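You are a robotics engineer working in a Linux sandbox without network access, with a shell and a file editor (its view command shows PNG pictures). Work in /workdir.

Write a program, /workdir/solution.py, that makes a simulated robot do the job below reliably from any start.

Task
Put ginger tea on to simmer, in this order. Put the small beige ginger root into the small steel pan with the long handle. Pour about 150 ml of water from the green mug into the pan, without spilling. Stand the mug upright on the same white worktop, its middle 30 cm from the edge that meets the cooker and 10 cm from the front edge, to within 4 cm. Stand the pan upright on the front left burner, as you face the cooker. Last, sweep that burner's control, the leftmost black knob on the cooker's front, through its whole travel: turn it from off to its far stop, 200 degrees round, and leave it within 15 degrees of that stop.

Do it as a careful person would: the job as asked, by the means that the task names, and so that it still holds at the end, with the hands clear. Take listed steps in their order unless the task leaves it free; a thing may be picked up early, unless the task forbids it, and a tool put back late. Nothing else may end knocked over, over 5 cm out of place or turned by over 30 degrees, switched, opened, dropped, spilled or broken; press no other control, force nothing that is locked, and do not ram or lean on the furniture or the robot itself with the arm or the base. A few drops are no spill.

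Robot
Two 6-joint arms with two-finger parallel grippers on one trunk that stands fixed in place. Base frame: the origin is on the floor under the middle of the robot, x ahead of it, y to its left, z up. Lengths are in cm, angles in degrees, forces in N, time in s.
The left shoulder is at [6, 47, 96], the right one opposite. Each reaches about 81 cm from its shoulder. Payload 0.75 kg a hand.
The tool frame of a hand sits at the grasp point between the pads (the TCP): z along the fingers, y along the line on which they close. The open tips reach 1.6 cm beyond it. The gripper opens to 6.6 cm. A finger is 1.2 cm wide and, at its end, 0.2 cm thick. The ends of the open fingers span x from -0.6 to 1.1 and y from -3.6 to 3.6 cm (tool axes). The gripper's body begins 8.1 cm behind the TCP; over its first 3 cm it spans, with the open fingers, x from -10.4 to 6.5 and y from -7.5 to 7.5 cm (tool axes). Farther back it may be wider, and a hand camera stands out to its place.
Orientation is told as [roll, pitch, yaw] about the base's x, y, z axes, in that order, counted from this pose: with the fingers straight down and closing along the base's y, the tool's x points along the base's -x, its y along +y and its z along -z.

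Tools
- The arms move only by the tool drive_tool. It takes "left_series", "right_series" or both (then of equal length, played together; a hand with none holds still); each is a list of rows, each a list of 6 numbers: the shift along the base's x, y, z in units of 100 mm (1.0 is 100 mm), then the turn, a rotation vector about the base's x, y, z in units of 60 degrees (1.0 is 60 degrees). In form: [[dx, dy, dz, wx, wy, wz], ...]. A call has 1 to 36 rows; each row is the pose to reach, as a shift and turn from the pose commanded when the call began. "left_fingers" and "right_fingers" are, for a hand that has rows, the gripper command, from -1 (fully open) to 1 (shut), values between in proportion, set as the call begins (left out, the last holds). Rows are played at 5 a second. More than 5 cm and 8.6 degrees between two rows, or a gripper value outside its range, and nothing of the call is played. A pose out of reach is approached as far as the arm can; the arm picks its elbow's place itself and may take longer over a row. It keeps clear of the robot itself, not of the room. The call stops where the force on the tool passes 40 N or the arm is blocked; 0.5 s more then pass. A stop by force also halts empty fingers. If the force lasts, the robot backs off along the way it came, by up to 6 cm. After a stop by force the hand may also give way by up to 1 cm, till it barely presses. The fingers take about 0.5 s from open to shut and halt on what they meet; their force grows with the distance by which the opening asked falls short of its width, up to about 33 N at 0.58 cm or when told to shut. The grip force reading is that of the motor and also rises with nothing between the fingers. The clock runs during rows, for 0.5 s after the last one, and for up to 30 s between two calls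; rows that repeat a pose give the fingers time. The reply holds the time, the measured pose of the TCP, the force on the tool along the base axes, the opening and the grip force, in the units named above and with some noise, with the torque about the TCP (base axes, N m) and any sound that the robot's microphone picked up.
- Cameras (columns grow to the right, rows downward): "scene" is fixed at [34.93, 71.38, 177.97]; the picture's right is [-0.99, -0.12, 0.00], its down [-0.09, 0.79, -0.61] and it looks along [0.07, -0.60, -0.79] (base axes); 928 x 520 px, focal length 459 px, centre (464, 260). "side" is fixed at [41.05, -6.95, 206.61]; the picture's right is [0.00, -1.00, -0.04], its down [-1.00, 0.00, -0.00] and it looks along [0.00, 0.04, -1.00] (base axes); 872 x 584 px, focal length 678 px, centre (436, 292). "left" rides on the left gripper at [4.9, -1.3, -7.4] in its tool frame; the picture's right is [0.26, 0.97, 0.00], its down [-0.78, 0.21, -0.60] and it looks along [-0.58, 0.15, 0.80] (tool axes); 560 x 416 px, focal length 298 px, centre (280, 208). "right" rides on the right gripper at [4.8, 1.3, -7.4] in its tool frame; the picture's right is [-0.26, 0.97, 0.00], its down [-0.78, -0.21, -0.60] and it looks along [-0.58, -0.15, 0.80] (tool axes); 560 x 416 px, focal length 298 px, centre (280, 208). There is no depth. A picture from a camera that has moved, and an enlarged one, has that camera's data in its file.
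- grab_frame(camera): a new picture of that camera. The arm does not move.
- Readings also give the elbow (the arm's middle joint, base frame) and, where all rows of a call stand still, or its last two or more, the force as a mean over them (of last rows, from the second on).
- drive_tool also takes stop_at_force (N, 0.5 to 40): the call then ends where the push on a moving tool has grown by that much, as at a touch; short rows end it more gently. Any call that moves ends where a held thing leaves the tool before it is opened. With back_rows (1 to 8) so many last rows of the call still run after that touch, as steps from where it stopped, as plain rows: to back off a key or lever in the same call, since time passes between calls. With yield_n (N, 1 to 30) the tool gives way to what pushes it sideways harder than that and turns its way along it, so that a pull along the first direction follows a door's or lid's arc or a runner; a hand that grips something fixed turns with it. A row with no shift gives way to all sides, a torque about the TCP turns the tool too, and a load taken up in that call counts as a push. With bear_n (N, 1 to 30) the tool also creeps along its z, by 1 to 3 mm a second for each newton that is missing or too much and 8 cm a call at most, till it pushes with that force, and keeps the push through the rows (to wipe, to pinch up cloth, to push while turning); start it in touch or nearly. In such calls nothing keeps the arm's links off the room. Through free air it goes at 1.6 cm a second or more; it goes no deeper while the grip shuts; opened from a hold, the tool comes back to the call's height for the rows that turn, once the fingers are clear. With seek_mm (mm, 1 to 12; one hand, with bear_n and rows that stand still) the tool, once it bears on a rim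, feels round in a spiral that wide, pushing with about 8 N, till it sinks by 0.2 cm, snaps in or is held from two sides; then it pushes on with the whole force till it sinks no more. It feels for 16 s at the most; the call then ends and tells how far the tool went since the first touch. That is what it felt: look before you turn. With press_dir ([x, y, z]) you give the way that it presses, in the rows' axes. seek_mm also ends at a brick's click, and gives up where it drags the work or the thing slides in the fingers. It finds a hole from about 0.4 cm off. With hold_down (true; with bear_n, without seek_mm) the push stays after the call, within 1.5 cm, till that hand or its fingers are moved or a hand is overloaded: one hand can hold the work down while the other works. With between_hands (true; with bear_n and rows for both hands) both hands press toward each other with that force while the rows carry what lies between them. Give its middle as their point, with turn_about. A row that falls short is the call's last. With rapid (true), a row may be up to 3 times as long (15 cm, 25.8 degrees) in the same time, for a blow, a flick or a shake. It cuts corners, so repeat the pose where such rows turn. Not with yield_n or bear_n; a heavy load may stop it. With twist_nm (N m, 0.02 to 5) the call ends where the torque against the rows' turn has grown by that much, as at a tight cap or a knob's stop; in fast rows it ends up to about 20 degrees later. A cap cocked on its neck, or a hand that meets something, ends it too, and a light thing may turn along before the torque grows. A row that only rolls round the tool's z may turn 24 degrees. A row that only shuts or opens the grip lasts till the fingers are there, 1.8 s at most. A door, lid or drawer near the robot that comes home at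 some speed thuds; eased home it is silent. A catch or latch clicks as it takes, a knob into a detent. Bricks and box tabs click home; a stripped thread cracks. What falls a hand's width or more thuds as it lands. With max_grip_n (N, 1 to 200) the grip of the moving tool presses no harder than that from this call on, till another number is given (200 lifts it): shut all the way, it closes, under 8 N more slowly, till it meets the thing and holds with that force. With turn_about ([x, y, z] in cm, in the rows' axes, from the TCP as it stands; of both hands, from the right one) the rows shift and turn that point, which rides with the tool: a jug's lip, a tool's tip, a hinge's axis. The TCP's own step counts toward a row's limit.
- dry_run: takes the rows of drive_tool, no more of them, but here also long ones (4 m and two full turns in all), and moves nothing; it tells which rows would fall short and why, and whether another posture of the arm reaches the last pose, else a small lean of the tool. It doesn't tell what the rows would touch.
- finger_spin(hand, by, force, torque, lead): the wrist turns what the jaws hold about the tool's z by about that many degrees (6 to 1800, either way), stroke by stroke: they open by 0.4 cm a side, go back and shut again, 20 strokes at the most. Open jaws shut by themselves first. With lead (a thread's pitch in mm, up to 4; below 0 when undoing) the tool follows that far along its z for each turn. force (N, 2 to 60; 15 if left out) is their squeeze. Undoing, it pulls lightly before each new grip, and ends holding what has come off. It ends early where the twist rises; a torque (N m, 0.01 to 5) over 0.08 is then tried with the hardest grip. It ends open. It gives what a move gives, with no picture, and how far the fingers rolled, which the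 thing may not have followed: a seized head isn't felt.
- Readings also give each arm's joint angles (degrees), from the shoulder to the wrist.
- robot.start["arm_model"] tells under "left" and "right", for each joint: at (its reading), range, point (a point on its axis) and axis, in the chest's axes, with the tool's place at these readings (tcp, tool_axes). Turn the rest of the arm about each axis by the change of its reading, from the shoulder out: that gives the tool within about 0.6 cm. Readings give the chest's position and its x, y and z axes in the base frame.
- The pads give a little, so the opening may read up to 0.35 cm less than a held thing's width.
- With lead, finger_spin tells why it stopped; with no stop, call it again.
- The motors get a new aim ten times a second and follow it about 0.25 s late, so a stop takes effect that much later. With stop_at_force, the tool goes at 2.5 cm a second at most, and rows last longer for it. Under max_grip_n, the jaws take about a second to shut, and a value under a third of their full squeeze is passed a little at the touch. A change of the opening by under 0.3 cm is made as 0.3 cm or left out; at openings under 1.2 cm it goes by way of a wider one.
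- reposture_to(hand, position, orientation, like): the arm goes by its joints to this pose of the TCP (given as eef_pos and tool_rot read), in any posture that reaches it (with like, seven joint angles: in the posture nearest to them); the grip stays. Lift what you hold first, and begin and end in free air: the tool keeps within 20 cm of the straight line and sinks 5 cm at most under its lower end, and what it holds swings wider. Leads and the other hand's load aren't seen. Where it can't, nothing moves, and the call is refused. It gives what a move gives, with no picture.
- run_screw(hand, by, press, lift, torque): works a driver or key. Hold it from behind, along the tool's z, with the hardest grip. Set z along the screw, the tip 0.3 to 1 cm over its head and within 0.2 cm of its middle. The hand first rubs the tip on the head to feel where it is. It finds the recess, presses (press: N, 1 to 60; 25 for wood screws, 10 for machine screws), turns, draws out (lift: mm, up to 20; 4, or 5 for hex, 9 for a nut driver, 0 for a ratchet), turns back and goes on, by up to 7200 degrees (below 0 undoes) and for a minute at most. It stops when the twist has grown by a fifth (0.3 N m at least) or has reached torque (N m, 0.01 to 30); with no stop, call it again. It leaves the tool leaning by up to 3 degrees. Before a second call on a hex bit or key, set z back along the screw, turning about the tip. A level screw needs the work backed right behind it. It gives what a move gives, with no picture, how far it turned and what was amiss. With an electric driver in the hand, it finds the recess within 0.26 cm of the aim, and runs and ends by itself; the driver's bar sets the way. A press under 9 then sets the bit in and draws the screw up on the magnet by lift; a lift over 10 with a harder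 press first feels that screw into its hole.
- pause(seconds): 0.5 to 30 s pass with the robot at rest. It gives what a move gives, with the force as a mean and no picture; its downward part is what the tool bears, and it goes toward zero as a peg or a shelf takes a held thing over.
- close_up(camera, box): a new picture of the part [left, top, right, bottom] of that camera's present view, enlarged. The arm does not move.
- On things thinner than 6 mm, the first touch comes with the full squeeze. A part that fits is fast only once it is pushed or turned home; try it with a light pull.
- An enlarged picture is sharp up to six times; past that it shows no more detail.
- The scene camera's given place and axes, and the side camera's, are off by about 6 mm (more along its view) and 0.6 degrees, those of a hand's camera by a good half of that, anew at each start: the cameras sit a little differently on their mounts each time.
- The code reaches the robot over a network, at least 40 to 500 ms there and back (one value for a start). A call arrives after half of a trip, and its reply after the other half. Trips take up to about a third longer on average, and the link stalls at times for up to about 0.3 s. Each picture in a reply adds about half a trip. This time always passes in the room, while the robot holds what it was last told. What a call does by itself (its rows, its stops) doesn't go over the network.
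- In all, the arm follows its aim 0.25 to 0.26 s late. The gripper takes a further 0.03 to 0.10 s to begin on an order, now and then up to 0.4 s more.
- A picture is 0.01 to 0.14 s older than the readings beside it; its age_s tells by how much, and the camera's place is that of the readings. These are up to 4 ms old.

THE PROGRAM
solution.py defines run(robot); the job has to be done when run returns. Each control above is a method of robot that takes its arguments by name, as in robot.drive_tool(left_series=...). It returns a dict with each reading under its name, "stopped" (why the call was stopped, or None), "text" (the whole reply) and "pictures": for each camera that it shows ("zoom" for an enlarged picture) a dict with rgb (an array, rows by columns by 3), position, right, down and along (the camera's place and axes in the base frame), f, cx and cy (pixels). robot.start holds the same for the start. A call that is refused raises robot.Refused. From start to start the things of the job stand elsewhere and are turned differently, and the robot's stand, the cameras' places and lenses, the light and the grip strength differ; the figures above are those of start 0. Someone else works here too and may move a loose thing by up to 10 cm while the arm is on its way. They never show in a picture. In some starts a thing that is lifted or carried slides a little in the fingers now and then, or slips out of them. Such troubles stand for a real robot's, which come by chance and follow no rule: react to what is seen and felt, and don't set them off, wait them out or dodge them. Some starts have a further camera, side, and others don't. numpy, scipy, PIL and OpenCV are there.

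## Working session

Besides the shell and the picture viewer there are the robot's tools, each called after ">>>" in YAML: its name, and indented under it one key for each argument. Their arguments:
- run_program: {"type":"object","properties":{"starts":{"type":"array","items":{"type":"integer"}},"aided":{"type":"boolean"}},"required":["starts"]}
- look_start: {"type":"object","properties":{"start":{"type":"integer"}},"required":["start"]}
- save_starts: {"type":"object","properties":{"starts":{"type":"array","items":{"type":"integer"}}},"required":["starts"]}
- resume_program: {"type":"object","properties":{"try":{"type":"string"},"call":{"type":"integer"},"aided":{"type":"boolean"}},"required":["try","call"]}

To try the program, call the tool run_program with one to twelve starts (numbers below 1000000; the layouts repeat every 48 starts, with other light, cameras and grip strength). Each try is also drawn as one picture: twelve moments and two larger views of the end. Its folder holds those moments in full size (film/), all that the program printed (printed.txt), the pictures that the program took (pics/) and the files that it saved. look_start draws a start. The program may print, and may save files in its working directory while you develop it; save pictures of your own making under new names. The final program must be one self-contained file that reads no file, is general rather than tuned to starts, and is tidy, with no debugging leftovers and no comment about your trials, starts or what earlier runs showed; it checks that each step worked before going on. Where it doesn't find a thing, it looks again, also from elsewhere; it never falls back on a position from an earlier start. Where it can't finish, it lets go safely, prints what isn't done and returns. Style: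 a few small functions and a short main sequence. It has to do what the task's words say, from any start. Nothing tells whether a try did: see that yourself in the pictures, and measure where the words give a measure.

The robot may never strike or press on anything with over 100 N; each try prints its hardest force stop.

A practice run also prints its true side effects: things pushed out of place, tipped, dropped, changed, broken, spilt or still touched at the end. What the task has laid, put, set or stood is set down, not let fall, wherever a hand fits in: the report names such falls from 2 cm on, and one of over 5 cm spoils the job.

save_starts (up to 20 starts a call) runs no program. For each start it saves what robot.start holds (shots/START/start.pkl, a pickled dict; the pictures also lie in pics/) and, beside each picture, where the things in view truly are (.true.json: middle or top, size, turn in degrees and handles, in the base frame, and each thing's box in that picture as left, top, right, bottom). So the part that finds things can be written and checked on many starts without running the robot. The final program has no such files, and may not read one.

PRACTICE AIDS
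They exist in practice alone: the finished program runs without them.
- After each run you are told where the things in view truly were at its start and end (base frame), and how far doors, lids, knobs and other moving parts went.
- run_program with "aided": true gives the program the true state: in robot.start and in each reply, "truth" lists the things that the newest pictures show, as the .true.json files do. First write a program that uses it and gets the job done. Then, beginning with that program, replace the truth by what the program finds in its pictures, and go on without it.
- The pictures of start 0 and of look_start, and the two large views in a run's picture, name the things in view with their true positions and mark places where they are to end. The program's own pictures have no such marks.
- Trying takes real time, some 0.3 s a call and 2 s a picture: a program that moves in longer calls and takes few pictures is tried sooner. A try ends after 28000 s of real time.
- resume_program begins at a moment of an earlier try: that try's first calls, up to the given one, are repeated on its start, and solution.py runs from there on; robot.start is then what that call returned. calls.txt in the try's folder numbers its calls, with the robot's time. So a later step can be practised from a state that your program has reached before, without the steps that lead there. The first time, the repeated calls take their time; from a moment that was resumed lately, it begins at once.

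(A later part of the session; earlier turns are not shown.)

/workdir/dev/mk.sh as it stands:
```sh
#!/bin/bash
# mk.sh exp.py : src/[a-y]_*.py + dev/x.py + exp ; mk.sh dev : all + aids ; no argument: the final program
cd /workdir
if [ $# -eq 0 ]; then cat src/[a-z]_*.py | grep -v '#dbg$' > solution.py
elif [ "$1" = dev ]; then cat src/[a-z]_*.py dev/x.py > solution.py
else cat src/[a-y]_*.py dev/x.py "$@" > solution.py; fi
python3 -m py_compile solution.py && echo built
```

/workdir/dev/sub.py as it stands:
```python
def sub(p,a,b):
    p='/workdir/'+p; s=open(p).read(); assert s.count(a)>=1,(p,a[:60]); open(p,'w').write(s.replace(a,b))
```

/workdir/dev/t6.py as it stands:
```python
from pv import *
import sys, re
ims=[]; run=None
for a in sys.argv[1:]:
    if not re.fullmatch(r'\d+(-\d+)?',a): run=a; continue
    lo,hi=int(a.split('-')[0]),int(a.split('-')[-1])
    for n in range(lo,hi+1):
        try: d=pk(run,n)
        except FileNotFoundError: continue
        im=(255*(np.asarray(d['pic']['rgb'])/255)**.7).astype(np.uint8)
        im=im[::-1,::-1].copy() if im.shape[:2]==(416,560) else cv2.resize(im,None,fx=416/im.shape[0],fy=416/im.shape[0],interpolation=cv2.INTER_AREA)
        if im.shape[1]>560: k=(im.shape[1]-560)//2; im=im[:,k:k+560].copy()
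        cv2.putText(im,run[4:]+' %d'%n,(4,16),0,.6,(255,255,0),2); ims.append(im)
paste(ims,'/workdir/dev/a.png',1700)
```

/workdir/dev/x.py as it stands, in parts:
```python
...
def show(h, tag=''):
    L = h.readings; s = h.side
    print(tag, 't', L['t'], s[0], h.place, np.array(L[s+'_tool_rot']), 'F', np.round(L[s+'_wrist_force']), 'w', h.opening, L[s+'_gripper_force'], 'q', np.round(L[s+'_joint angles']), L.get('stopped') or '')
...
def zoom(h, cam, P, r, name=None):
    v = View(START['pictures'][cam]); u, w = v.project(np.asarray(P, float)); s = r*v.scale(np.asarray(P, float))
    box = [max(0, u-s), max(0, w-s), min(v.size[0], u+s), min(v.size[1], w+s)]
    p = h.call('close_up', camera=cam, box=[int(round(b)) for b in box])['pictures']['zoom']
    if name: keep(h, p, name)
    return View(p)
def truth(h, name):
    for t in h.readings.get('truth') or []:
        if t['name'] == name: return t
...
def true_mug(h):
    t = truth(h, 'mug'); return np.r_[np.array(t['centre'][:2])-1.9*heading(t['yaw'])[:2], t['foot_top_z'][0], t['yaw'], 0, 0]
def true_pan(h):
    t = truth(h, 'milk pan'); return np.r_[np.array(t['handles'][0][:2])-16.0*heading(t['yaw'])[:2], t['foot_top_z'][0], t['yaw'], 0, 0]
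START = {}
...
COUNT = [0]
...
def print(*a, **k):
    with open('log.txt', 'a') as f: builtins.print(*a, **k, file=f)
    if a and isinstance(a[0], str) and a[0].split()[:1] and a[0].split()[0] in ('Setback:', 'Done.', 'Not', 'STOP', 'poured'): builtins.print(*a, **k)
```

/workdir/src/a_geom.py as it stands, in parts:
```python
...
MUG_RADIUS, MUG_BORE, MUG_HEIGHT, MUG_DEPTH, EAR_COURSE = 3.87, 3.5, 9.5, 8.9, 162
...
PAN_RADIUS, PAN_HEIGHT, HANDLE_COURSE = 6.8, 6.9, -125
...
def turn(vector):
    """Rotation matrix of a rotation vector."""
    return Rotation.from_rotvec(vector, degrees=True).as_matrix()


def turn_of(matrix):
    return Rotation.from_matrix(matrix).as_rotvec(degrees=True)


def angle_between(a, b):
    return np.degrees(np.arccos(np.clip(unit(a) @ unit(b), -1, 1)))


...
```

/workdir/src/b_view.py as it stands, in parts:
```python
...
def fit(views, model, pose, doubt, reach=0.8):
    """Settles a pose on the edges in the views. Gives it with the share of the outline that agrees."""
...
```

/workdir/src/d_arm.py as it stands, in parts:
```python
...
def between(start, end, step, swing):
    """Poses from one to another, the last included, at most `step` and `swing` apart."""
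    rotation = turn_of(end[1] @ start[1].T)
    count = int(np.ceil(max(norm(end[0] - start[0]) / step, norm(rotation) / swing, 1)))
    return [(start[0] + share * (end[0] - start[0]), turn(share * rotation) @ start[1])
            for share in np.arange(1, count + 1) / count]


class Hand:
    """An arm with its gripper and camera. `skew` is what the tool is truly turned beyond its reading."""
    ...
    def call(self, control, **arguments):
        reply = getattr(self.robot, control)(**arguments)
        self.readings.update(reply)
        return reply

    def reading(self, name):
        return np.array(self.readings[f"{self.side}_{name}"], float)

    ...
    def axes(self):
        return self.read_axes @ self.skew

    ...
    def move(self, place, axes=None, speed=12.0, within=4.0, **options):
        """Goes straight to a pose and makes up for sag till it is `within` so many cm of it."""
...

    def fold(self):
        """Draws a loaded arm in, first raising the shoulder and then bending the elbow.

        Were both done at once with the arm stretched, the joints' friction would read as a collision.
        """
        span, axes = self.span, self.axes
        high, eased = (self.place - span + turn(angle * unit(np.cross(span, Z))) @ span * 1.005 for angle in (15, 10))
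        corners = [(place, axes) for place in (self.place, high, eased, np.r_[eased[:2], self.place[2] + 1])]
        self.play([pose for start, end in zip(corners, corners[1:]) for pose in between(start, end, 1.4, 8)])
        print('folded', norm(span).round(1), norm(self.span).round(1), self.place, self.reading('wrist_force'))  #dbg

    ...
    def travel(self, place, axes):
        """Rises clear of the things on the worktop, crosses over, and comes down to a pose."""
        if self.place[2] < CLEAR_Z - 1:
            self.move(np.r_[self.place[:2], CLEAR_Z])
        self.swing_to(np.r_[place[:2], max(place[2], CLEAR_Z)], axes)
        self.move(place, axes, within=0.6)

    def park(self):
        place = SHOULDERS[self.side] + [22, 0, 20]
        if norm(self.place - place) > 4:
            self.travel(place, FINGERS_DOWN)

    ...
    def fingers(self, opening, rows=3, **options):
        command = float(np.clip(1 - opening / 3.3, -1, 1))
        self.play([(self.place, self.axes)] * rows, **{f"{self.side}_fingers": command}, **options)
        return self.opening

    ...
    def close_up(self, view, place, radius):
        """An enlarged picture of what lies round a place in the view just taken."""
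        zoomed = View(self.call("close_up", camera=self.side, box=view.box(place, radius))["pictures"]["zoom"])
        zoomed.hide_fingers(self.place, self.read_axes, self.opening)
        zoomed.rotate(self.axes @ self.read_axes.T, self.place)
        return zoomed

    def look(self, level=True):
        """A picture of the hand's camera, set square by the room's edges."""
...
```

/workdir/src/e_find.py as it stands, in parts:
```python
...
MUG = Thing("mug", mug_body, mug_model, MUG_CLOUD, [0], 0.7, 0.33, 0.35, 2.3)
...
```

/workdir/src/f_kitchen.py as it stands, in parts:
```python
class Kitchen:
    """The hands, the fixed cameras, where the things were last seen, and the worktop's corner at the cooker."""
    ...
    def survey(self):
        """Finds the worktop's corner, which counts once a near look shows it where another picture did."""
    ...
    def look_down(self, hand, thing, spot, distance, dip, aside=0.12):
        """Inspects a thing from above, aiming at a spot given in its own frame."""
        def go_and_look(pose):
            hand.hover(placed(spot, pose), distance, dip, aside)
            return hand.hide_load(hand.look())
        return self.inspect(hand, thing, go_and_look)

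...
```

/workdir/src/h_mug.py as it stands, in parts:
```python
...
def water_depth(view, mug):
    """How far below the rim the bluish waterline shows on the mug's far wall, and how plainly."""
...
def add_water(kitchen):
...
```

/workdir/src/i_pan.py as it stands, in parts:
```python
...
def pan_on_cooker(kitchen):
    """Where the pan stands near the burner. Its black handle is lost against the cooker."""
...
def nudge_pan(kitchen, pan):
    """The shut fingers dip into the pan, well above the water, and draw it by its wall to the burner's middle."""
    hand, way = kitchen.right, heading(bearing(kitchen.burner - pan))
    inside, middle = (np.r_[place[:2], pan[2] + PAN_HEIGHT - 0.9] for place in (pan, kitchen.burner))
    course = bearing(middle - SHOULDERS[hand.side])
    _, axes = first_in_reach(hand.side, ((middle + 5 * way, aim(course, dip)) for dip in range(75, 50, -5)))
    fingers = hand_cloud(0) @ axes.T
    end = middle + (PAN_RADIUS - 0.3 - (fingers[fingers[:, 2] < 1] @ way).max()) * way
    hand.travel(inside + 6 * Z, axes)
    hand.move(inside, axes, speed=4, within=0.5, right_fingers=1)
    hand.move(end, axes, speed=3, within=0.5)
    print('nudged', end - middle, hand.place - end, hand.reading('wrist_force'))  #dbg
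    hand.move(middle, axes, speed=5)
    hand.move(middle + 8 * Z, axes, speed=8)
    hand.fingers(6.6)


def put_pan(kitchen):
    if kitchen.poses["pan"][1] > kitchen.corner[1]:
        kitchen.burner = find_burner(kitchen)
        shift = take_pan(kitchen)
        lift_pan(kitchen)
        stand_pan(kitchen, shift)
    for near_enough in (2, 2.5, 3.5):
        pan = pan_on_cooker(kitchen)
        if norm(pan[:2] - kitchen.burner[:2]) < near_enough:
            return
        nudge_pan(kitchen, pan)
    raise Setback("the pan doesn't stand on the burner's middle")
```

>>> resume_program:
  try: "049_start60"
  call: 176
  aided: true

```text
start 60: the program ran to its end; ended at 433 s after 74 calls; force stops 1, the hardest at 40 N; side effects: spilled 58 ml or g; something was spilt; picture: runs/052_start60/film.png
truly, at the start (base frame, cm): ginger root middle [33.8, 6.8, 92.4], turned 82.0 degrees; milk pan middle [51.9, 11.9, 96.3], turned -125.0 degrees; mug middle [38.4, 22.9, 96.1], turned 150.0 degrees; left worktop top [44.0, 33.0, 91.4], turned -90.0 degrees; front left ring top [46.5, -16.5, 94.6], turned -90.0 degrees; front left knob middle [26.8, -12.9, 85.3], turned to 0.0 degrees (shut 0.0, open 200.0); burner cap middle [46.5, -57.5, 92.7], turned -90.0 degrees; back right knob middle [26.8, -50.0, 85.3], turned to 0.0 degrees (shut 0.0, open 200.0); front right knob middle [26.8, -61.1, 85.3], turned to 0.0 degrees (shut 0.0, open 200.0); right hob grate middle [58.2, -54.6, 92.7], turned -90.0 degrees; back left knob middle [26.8, -24.0, 85.3], turned to 0.0 degrees (shut 0.0, open 200.0); burner cap middle [46.5, -16.5, 92.7], turned -90.0 degrees; left hob grate middle [58.2, -19.4, 92.7], turned -90.0 degrees; pink gerbera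 middle [71.2, 8.6, 115.6], turned -90.0 degrees; apple middle [65.5, 25.2, 97.5], turned -104.0 degrees
truly, at the end (base frame, cm): ginger root middle [49.9, -18.5, 96.1], turned 67.0 degrees; milk pan middle [38.9, -18.6, 99.5], turned -167.0 degrees; mug middle [41.2, 31.6, 96.1], turned 165.0 degrees; left worktop top [44.0, 33.0, 91.4], turned -90.0 degrees; front left ring top [46.5, -16.5, 94.6], turned -90.0 degrees; front left knob middle [26.8, -12.9, 85.3], turned to 0.0 degrees (shut 0.0, open 200.0); back right knob middle [26.8, -50.0, 85.3], turned to 0.0 degrees (shut 0.0, open 200.0); burner cap middle [46.5, -57.5, 92.7], turned -90.0 degrees; front right knob middle [26.8, -61.1, 85.3], turned to 0.0 degrees (shut 0.0, open 200.0); right hob grate middle [58.2, -54.6, 92.7], turned -90.0 degrees; back left knob middle [26.8, -24.0, 85.3], turned to 0.0 degrees (shut 0.0, open 200.0); orange middle [64.9, 39.8, 98.0], turned -54.0 degrees; burner cap middle [46.5, -16.5, 92.8], turned -90.0 degrees
truly, parts that move: front left knob turns from 0 (shut) to 200 (open) degrees: 0 at the start, 0 to 0 on the way, 0 at the end; back right knob turns from 0 (shut) to 200 (open) degrees: 0 at the start, 0 to 0 on the way, 0 at the end; front right knob turns from 0 (shut) to 200 (open) degrees: 0 at the start, 0 to 0 on the way, 0 at the end; back left knob turns from 0 (shut) to 200 (open) degrees: 0 at the start, 0 to 0 on the way, 0 at the end; utensil drawer slides from 0 (shut) to 400 (open) mm: 0 at the start, 0 to 0 on the way, 0 at the end
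pan [ 3.06 -1.83  0.74] next [0. 0. 0.] (array([  49.41,  -18.29,   94.6 , -135.  ]), 0)
force [-13.2  -9.8  -8. ]
pan [ 0.51 -0.13  0.69] next [0.  3.5 0. ] (array([  46.91,  -16.7 ,   94.6 , -133.  ]), 0)
force [-1.  -2.2  1.1]
pan [-6.77  2.82 -0.06] next [-3.  0.  0.] (array([ 40.04, -10.7 ,  85.  , 144.  ]), 25)
STOP stopped in row 2 (right hand): the force on the tool passed its limit at 40
force [-2.2 -2.8 -9. ]
pan [-2.95 -2.37  0.71] next [ 0. -3.  0.] (array([  43.21,  -18.73,   94.6 , -174.  ]), 0)
force [-2.1 -3.1 -9.6]
pan [-0.84 -2.87  0.76] next [0. 0. 0.] (array([  45.36,  -19.32,   94.6 , -170.  ]), 0)
force [4.1 2.9 1.5]
pan [ 0.09 -0.81  0.79] (array([  46.29,  -17.2 ,   94.6 , -167.  ]), 0)
```

```bash
cd /workdir; cat runs/052_start60/log.txt | cut -c1-200; ls runs/052_start60/*.pkl; cd dev; python3 t6.py 052_start60 1-45
```

```text
off burner [ 3.06 -1.83  0.74] 0.58
nudged [-3.78  2.26  0.  ] [ 0.12 -0.02  0.36] [16.5 11.4  7.6]
off burner [ 0.51 -3.63  0.69] 0.57
nudged [-0.69  4.99  0.  ] [-0.02 -0.08 -1.08] [ 5.1  4.2 -3.8]
off burner [-3.77  2.82 -0.06] 0.31
STOP stopped in row 2 (right hand): the force on the tool passed its limit at 40
nudged [ 4.21 -3.15  0.  ] [ 0.28 -0.11 -0.38] [-3.6 -3.8 -3.2]
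off burner [-2.95  0.63  0.71] 0.65
nudged [ 4.87 -1.03  0.  ] [-0.04  0.01  0.41] [-18.6 -10.1  -2.8]
off burner [-0.84 -2.87  0.76] 0.64
nudged [1.4  4.78 0.  ] [ 0.09 -0.01  0.16] [-18.3 -18.3  -6.9]
off burner [ 0.09 -0.81  0.79] 0.61
runs/052_start60/p001.pkl
runs/052_start60/p004.pkl
runs/052_start60/p017.pkl
runs/052_start60/p034.pkl
runs/052_start60/p050.pkl
runs/052_start60/p061.pkl
runs/052_start60/p072.pkl
```

View /workdir/dev/a.png

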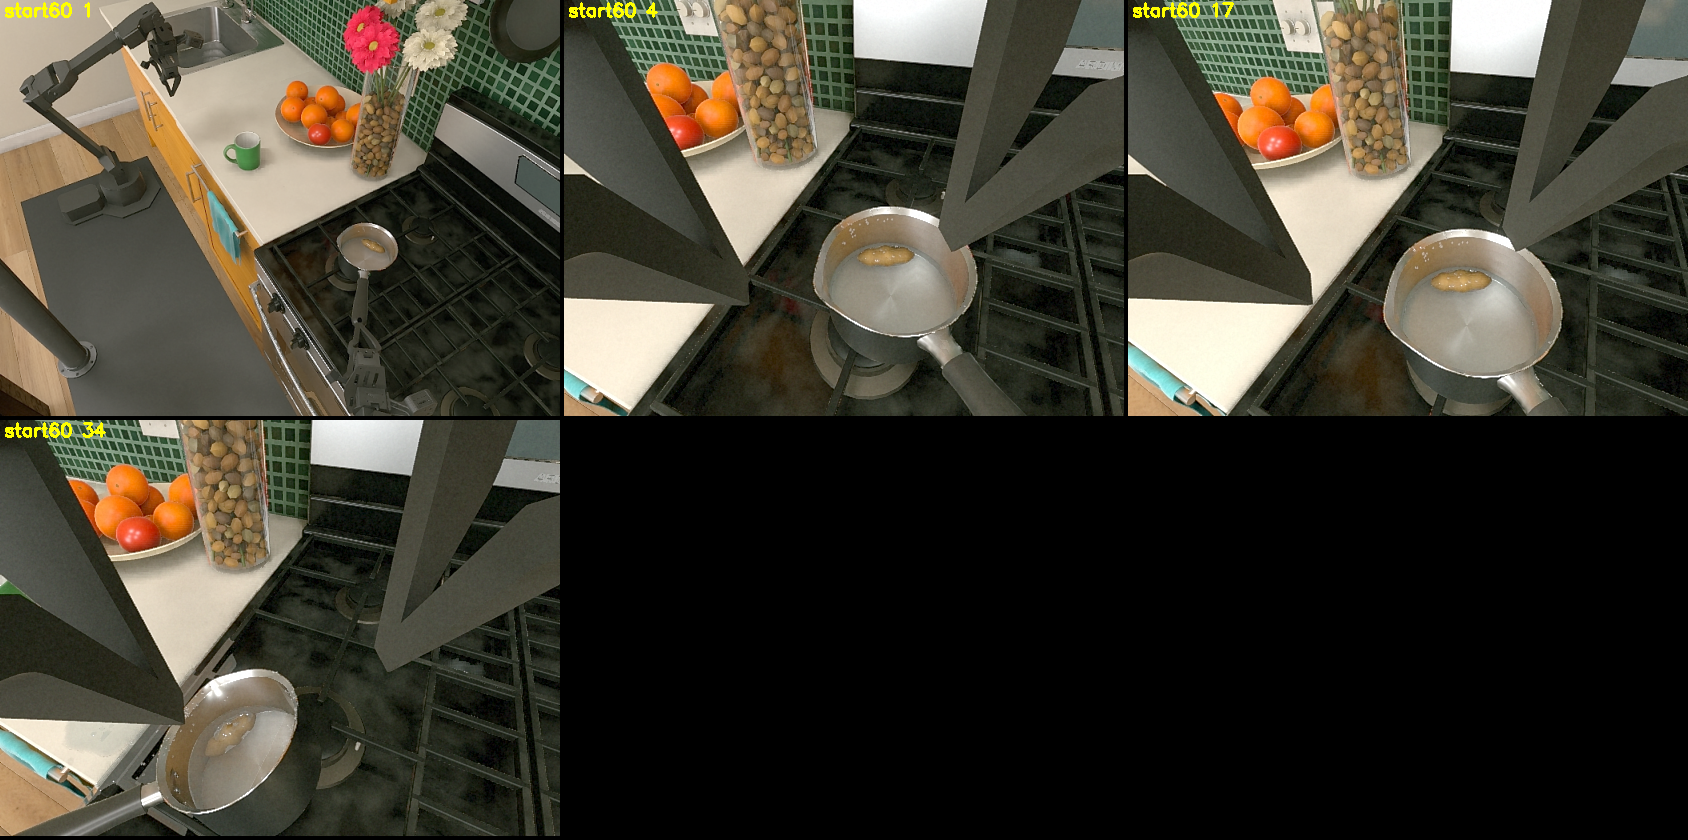

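```bash
cd /workdir/dev; cat > e24.py <<'EOF'

_play = Hand.play
def traced(self, poses, **o):
    r = _play(self, poses, **o)
    zoom(self, 'scene', np.array([44, -18, 100]), 20); t = truth(self, 'milk pan')
    builtins.print('  ', COUNT[0], self.place, 'w', self.opening, 'F', self.reading('wrist_force').round(), t and (true_pan(self)[:4], t['tilt']))
    return r

def run(robot):
    robot.start.setdefault('pictures', {})
    K = Kitchen(robot); K.cameras = ['scene']
    r = K.left.call('grab_frame', camera='scene'); START['pictures'] = dict(r['pictures'])
    K.corner = np.array([31.8, 0.8, 91.4]); K.burner = true = np.array([45.84, -16.45, 94.6])
    K.poses['pan'] = np.r_[K.burner, HANDLE_COURSE, 0, 0]
    h = K.right; h.skew = turn([-1.6, 1, 3.4])
    for goal in (true, true + [0, 3.5, 0]):
        K.burner = goal
        pan = pan_on_cooker(K)
        t = truth(h, 'milk pan')
        builtins.print('pan', pan - true, 'next', goal - true, t and (true_pan(h)[:4], t['tilt']))
        if goal is not true: Hand.play = traced
        nudge_pan(K, pan)
EOF
cd ..; dev/mk.sh dev/e24.py
```

```text
built
```

>>> resume_program:
  try: "049_start60"
  call: 176
  aided: true

```text
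start 60: the program ran to its end; ended at 368 s after 46 calls; force stops 0; side effects: spilled 62 ml or g; something was spilt; picture: runs/053_start60/film.png
truly, at the start (base frame, cm): ginger root middle [33.8, 6.8, 92.4], turned 82.0 degrees; milk pan middle [51.9, 11.9, 96.3], turned -125.0 degrees; mug middle [38.4, 22.9, 96.1], turned 150.0 degrees; left worktop top [44.0, 33.0, 91.4], turned -90.0 degrees; front left ring top [46.5, -16.5, 94.6], turned -90.0 degrees; front left knob middle [26.8, -12.9, 85.3], turned to 0.0 degrees (shut 0.0, open 200.0); burner cap middle [46.5, -57.5, 92.7], turned -90.0 degrees; back right knob middle [26.8, -50.0, 85.3], turned to 0.0 degrees (shut 0.0, open 200.0); front right knob middle [26.8, -61.1, 85.3], turned to 0.0 degrees (shut 0.0, open 200.0); right hob grate middle [58.2, -54.6, 92.7], turned -90.0 degrees; back left knob middle [26.8, -24.0, 85.3], turned to 0.0 degrees (shut 0.0, open 200.0); burner cap middle [46.5, -16.5, 92.7], turned -90.0 degrees; left hob grate middle [58.2, -19.4, 92.7], turned -90.0 degrees; pink gerbera middle [71.2, 8.6, 115.6], turned -90.0 degrees; apple middle [65.5, 25.2, 97.5], turned -104.0 degrees
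truly, at the end (base frame, cm): ginger root middle [39.8, -8.9, 92.8], turned 4.0 degrees; milk pan middle [33.8, -7.6, 95.9], turned 149.0 degrees; mug middle [41.2, 31.6, 96.1], turned 165.0 degrees; left worktop top [44.0, 33.0, 91.4], turned -90.0 degrees; front left ring top [46.6, -16.5, 94.6], turned -90.0 degrees; front left knob middle [26.8, -12.9, 85.3], turned to 0.0 degrees (shut 0.0, open 200.0); burner cap middle [46.5, -16.6, 92.8], turned -90.0 degrees; left hob grate middle [58.2, -19.4, 92.7], turned -90.0 degrees; burner cap middle [71.5, -16.5, 92.7], turned -90.0 degrees; back left knob middle [26.8, -24.0, 85.3], turned to 0.0 degrees (shut 0.0, open 200.0); tall glass vase middle [74.5, 9.8, 110.6], turned -90.0 degrees; pink gerbera middle [71.2, 8.6, 115.6], turned -90.0 degrees; cream gerbera middle [73.7, 5.1, 115.6], turned -90.0 degrees; orange middle [64.9, 39.8, 98.0], turned -54.0 degrees; right hob grate middle [58.2, -54.6, 92.7], turned -90.0 degrees; pink gerbera middle [71.4, 13.8, 115.3], turned -90.0 degrees
truly, parts that move: front left knob turns from 0 (shut) to 200 (open) degrees: 0 at the start, 0 to 0 on the way, 0 at the end; back right knob turns from 0 (shut) to 200 (open) degrees: 0 at the start, 0 to 0 on the way, 0 at the end; front right knob turns from 0 (shut) to 200 (open) degrees: 0 at the start, 0 to 0 on the way, 0 at the end; back left knob turns from 0 (shut) to 200 (open) degrees: 0 at the start, 0 to 0 on the way, 0 at the end
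pan [ 3.04 -1.81  0.75] next [0. 0. 0.] (array([  49.41,  -18.29,   94.6 , -135.  ]), 0)
pan [ 0.41 -0.06  0.72] next [0.  3.5 0. ] (array([  46.71,  -16.41,   94.6 , -132.  ]), 0)
   24 [ 46.4  -16.39 106.85] w 6.61 F [6. 6. 8.] (array([  46.71,  -16.41,   94.6 , -132.  ]), 0)
   26 [ 46.25 -16.61 100.44] w 0.0 F [13. 11.  5.] (array([  46.71,  -16.41,   94.6 , -132.  ]), 0)
   28 [ 46.38 -16.49 100.64] w 0.0 F [18. 12.  4.] (array([  46.71,  -16.41,   94.6 , -132.  ]), 0)
   30 [ 46.14 -16.59 100.93] w 0.0 F [ 3.  0. -8.] (array([  46.71,  -16.41,   94.6 , -132.  ]), 0)
   32 [ 45.44  -8.48 103.36] w 0.0 F [-14. -18.  -5.] (array([  46.71,  -15.01,   94.6 , -132.  ]), 0)
   34 [ 44.7   -7.19 103.03] w 0.0 F [-15. -13.   6.] (array([  43.28,  -13.49,   92.  , -154.  ]), 14)
   36 [ 45.1   -7.62 100.03] w 0.0 F [ 3.  8. 11.] (array([ 40.34,  -7.5 ,  84.4 , 144.  ]), 29)
   38 [ 45.09  -7.67 100.02] w 0.0 F [-2.  4. -2.] (array([ 40.34,  -7.5 ,  84.6 , 144.  ]), 29)
   40 [ 45.1   -7.79 100.05] w 0.0 F [ 0. 10. -4.] (array([ 40.34,  -7.6 ,  85.  , 144.  ]), 28)
   42 [ 45.78 -12.59 101.48] w 0.0 F [12. 21.  6.] (array([ 40.61, -10.64,  87.7 , 149.  ]), 27)
   44 [ 46.63 -14.38 111.  ] w 0.0 F [-20. -16. -15.] (array([ 40.21, -10.64,  85.3 , 149.  ]), 26)
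   46 [ 46.7  -14.41 111.05] w 6.61 F [-2. -2.  1.] (array([ 40.21, -10.64,  85.3 , 149.  ]), 26)
```

```bash
cd /workdir/dev; cat > e25.py <<'EOF'

def run(robot):
    robot.start.setdefault('pictures', {})
    K = Kitchen(robot); K.cameras = ['scene']
    r = K.left.call('grab_frame', camera='scene'); START['pictures'] = dict(r['pictures'])
    h = K.right; h.skew = turn([0.01, 0.72, 5.42])
    show(h); h.look(False)
    zoom(h, 'scene', np.array([44, -18, 104]), 20); builtins.print(h.place, truth(h, 'milk pan'))
EOF
cd ..; dev/mk.sh dev/e25.py
```

```text
built
```

>>> resume_program:
  try: "049_start60"
  call: 170
  aided: true

```text
start 60: the program ran to its end; ended at 293 s after 3 calls; force stops 0; side effects: milk pan is still touched; picture: runs/054_start60/film.png
truly, at the start (base frame, cm): ginger root middle [33.8, 6.8, 92.4], turned 82.0 degrees; milk pan middle [51.9, 11.9, 96.3], turned -125.0 degrees; mug middle [38.4, 22.9, 96.1], turned 150.0 degrees; left worktop top [44.0, 33.0, 91.4], turned -90.0 degrees; front left ring top [46.5, -16.5, 94.6], turned -90.0 degrees; front left knob middle [26.8, -12.9, 85.3], turned to 0.0 degrees (shut 0.0, open 200.0); burner cap middle [46.5, -57.5, 92.7], turned -90.0 degrees; back right knob middle [26.8, -50.0, 85.3], turned to 0.0 degrees (shut 0.0, open 200.0); front right knob middle [26.8, -61.1, 85.3], turned to 0.0 degrees (shut 0.0, open 200.0); right hob grate middle [58.2, -54.6, 92.7], turned -90.0 degrees; back left knob middle [26.8, -24.0, 85.3], turned to 0.0 degrees (shut 0.0, open 200.0); burner cap middle [46.5, -16.5, 92.7], turned -90.0 degrees; left hob grate middle [58.2, -19.4, 92.7], turned -90.0 degrees; pink gerbera middle [71.2, 8.6, 115.6], turned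 -90.0 degrees; apple middle [65.5, 25.2, 97.5], turned -104.0 degrees
truly, at the end (base frame, cm): ginger root middle [51.8, -16.7, 99.9], turned 116.0 degrees; milk pan middle [42.8, -23.1, 105.1], turned -138.0 degrees; mug middle [41.2, 31.6, 96.1], turned 165.0 degrees; left worktop top [44.0, 33.0, 91.4], turned -90.0 degrees; front left ring top [46.5, -16.5, 94.6], turned -90.0 degrees; front left knob middle [26.8, -12.9, 85.3], turned to 0.0 degrees (shut 0.0, open 200.0); burner cap middle [46.5, -16.5, 92.7], turned -90.0 degrees; back left knob middle [26.8, -24.0, 85.3], turned to 0.0 degrees (shut 0.0, open 200.0); left hob grate middle [58.2, -19.4, 92.7], turned -90.0 degrees; back right knob middle [26.8, -50.0, 85.3], turned to 0.0 degrees (shut 0.0, open 200.0); burner cap middle [46.5, -57.5, 92.7], turned -90.0 degrees; right hob grate middle [58.2, -54.6, 92.7], turned -90.0 degrees; front right knob middle [26.8, -61.1, 85.3], turned to 0.0 degrees (shut 0.0, open 200.0); burner cap middle [71.5, -16.5, 92.7], turned -90.0 degrees; orange middle [64.9, 39.8, 98.0], turned -54.0 degrees
truly, parts that move: front left knob turns from 0 (shut) to 200 (open) degrees: 0 at the start, 0 to 0 on the way, 0 at the end; back right knob turns from 0 (shut) to 200 (open) degrees: 0 at the start, 0 to 0 on the way, 0 at the end; front right knob turns from 0 (shut) to 200 (open) degrees: 0 at the start, 0 to 0 on the way, 0 at the end; back left knob turns from 0 (shut) to 200 (open) degrees: 0 at the start, 0 to 0 on the way, 0 at the end; utensil drawer slides from 0 (shut) to 400 (open) mm: 0 at the start, 0 to 0 on the way, 0 at the end
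[ 35.48 -29.23 108.71] {'name': 'milk pan', 'centre': [42.7, -23.1, 105.2], 'size': [28.8, 14.5, 9.8], 'yaw': -138.0, 'tilt': 14, 'foot_top_z': [97.0, 113.4], 'handles': [[37.3, -29.1, 108.8]]}
```

```bash
cd /workdir/dev; python3 t6.py 054_start60 2-3
```

```text
(no output)
```

View /workdir/dev/a.png

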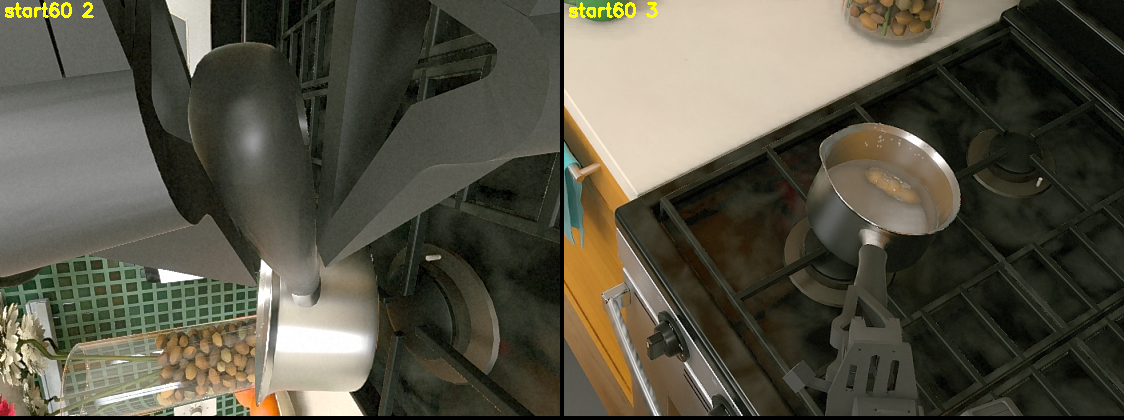

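```bash
cd /workdir/dev; cat > ed.py <<'EOF'
from sub import sub
sub('src/d_arm.py', '''    def fold(self):''', '''    def creep(self, place, axes):
        """Goes straight in short steps, so that the joints' friction can't take the tool far off the line."""
        for pose in between((self.place, axes), (place, axes), 1.1, 8):
            self.move(*pose, speed=4, within=0.6)
            print('   creep', self.place - pose[0])  #dbg

    def fold(self):''')
sub('src/i_pan.py', '''    hand.travel(inside + 6 * Z, axes)
    hand.move(inside, axes, speed=4, within=0.5, right_fingers=1)
    hand.move(end, axes, speed=3, within=0.5)
    print('nudged', end - middle, hand.place - end, hand.reading('wrist_force'))  #dbg
    hand.move(middle, axes, speed=5)
    hand.move(middle + 8 * Z, axes, speed=8)
    hand.fingers(6.6)
''', '''    hand.travel(inside + 7 * Z, axes)
    hand.move(inside + 3 * Z, axes, speed=4, within=0.6, right_fingers=1)
    for place in (inside, end, middle + 2 * Z):
        hand.creep(place, axes)
    hand.move(middle + 10 * Z, axes, speed=8)
    hand.fingers(6.6)
''')
sub('src/i_pan.py', "(2, 2.5, 3.5)", "(2.3, 2.8, 3.5)")
EOF
python3 ed.py
cat > e24.py <<'EOF'

def run(robot):
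    robot.start.setdefault('pictures', {})
    K = Kitchen(robot); K.cameras = ['scene']
    r = K.left.call('grab_frame', camera='scene'); START['pictures'] = dict(r['pictures'])
    K.corner = np.array([31.8, 0.8, 91.4]); K.burner = true = np.array([45.84, -16.45, 94.6])
    K.poses['pan'] = np.r_[K.burner, HANDLE_COURSE, 0, 0]
    h = K.right; h.skew = turn([-1.6, 1, 3.4])
    for goal in (true, true + [0, 3, 0], true, true + [-3, 0, 0], true, true + [0, -3, 0], true):
        K.burner = goal
        pan = pan_on_cooker(K)
        t = truth(h, 'milk pan')
        builtins.print('pan', pan - true, 'next', goal - true, t and (true_pan(h)[:4], t['tilt']))
        nudge_pan(K, pan)
    pan = pan_on_cooker(K); t = truth(h, 'milk pan')
    builtins.print('pan', pan - true, t and (true_pan(h)[:4], t['tilt']))
    h.park()
EOF
cd ..; dev/mk.sh dev/e24.py
```

```text
built
```

>>> resume_program:
  try: "049_start60"
  call: 176
  aided: true

```text
start 60: the program ran to its end; ended at 584 s after 195 calls; force stops 0; side effects: none; picture: runs/055_start60/film.png
truly, at the start (base frame, cm): ginger root middle [33.8, 6.8, 92.4], turned 82.0 degrees; milk pan middle [51.9, 11.9, 96.3], turned -125.0 degrees; mug middle [38.4, 22.9, 96.1], turned 150.0 degrees; left worktop top [44.0, 33.0, 91.4], turned -90.0 degrees; front left ring top [46.5, -16.5, 94.6], turned -90.0 degrees; front left knob middle [26.8, -12.9, 85.3], turned to 0.0 degrees (shut 0.0, open 200.0); burner cap middle [46.5, -57.5, 92.7], turned -90.0 degrees; back right knob middle [26.8, -50.0, 85.3], turned to 0.0 degrees (shut 0.0, open 200.0); front right knob middle [26.8, -61.1, 85.3], turned to 0.0 degrees (shut 0.0, open 200.0); right hob grate middle [58.2, -54.6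, 92.7], turned -90.0 degrees; back left knob middle [26.8, -24.0, 85.3], turned to 0.0 degrees (shut 0.0, open 200.0); burner cap middle [46.5, -16.5, 92.7], turned -90.0 degrees; left hob grate middle [58.2, -19.4, 92.7], turned -90.0 degrees; pink gerbera middle [71.2, 8.6, 115.6], turned -90.0 degrees; apple middle [65.5, 25.2, 97.5], turned -104.0 degrees
truly, at the end (base frame, cm): ginger root middle [50.5, -14.8, 96.1], turned 121.0 degrees; milk pan middle [41.8, -23.1, 99.5], turned -126.0 degrees; mug middle [41.2, 31.6, 96.1], turned 165.0 degrees; left worktop top [44.0, 33.0, 91.4], turned -90.0 degrees; front left ring top [46.5, -16.5, 94.6], turned -90.0 degrees; front left knob middle [26.8, -12.9, 85.3], turned to 0.0 degrees (shut 0.0, open 200.0); back right knob middle [26.8, -50.0, 85.3], turned to 0.0 degrees (shut 0.0, open 200.0); burner cap middle [46.5, -57.5, 92.7], turned -90.0 degrees; front right knob middle [26.8, -61.1, 85.3], turned to 0.0 degrees (shut 0.0, open 200.0); right hob grate middle [58.2, -54.6, 92.7], turned -90.0 degrees; back left knob middle [26.8, -24.0, 85.3], turned to 0.0 degrees (shut 0.0, open 200.0); orange middle [64.9, 39.8, 98.0], turned -54.0 degrees; burner cap middle [46.5, -16.5, 92.7], turned -90.0 degrees
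truly, parts that move: front left knob turns from 0 (shut) to 200 (open) degrees: 0 at the start, 0 to 0 on the way, 0 at the end; back right knob turns from 0 (shut) to 200 (open) degrees: 0 at the start, 0 to 0 on the way, 0 at the end; front right knob turns from 0 (shut) to 200 (open) degrees: 0 at the start, 0 to 0 on the way, 0 at the end; back left knob turns from 0 (shut) to 200 (open) degrees: 0 at the start, 0 to 0 on the way, 0 at the end
pan [ 3.04 -1.86  0.7 ] next [0. 0. 0.] (array([  49.41,  -18.29,   94.6 , -135.  ]), 0)
pan [0.67 0.76 0.68] next [0. 3. 0.] (array([  47.11,  -15.78,   94.6 , -123.  ]), 0)
pan [0.47 2.36 0.74] next [0. 0. 0.] (array([  46.74,  -13.99,   94.6 , -121.  ]), 0)
pan [0.08 0.41 0.79] next [-3.  0.  0.] (array([  46.28,  -15.93,   94.6 , -122.  ]), 0)
pan [-2.35  0.23  0.69] next [0. 0. 0.] (array([  43.88,  -16.13,   94.6 , -122.  ]), 0)
pan [-0.85  0.32  0.78] next [ 0. -3.  0.] (array([  45.45,  -16.14,   94.6 , -124.  ]), 0)
pan [-0.01 -2.43  0.68] next [0. 0. 0.] (array([  46.18,  -18.79,   94.6 , -125.  ]), 0)
pan [ 0.19 -0.79  0.72] (array([  46.5 ,  -17.26,   94.6 , -126.  ]), 0)
```

```bash
cd /workdir; d=$(ls -d runs/*_start60 | tail -1); grep -c creep $d/log.txt; grep creep $d/log.txt | tr -d '[]' | awk '{printf "%s ", $4} END {print ""}'
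```

```text
104
0.4 0.02 -0.07 -0.1 0.1 0.03 -0.05 0.15 0.41 0.47 0.37 0.3 0.01 -0.03 -0. -0.12 0.38 0.06 0.48 -0.05 0.05 -0.01 -0.01 0.07 0.22 0.34 -0.55 0.12 0.07 -0.05 0.15 0.06 0.01 0.34 -0.26 0.09 0.14 0.01 0.18 0.28 -0.04 -0. -0. 0.06 0.48 -0.02 0.46 -0.16 0.23 0.07 0.07 0.26 0.41 0.43 -0.03 -0. -0.05 0.05 -0.51 -0.12 -0.43 0.34 0.54 0.02 0.03 -0.06 0.04 0.11 -0.24 0.41 -0.03 0.11 0.03 -0.07 -0.05 0.35 -0.36 0.15 -0.01 -0.06 0.1 0.24 0.34 0.41 0.2 0.02 -0.02 -0.02 0. 0.15 0.35 0.33 -0.4 0. 0. -0.13 -0. 0.18 0.32 -0.22 0.26 0.13 0.04 0.14 
```

```bash
cd /workdir/dev; cat > ed.py <<'EOF'
from sub import sub
sub('src/i_pan.py', "(PAN_RADIUS - 0.3 - (fingers", "(PAN_RADIUS - (fingers")
sub('src/d_arm.py', "            print('   creep', self.place - pose[0])  #dbg\n", "")
EOF
python3 ed.py
cat > e26.py <<'EOF'

def measure_water(kitchen):
    hand = kitchen.left; out = []
    for distance, dip in ((21, 86), (18, 86), (21, 76), (14, 86)):
        mug, view = kitchen.look_down(hand, MUG, 2.5 * X + 7 * Z, distance, dip)
        zoomed = hand.close_up(view, mug[:3] + 7 * Z, 5)
        mug, score = fit([view, zoomed], mug_model, mug, [1, 1, 1, 5, 0, 0], 0.3)
        depth, plain = water_depth(zoomed, mug)
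        t = truth(hand, 'mug')
        builtins.print(distance, round(angle_between(Z, hand.axes[:, 2]) - 90), t and (mug - true_mug(hand))[:4].round(1), round(score, 2), round(plain, 2), 'ml', round((MUG_DEPTH - depth) * np.pi * MUG_BORE ** 2), turn_of(hand.skew).round())
        out.append((MUG_DEPTH - depth) * np.pi * MUG_BORE ** 2)
    return np.median(out)

def run(robot):
    START.update(robot.start)
    K = Kitchen(robot); K.cameras = ['scene']
    K.survey()
    add_water(K)
EOF
cd ..; dev/mk.sh dev/e26.py
```

```text
built
```

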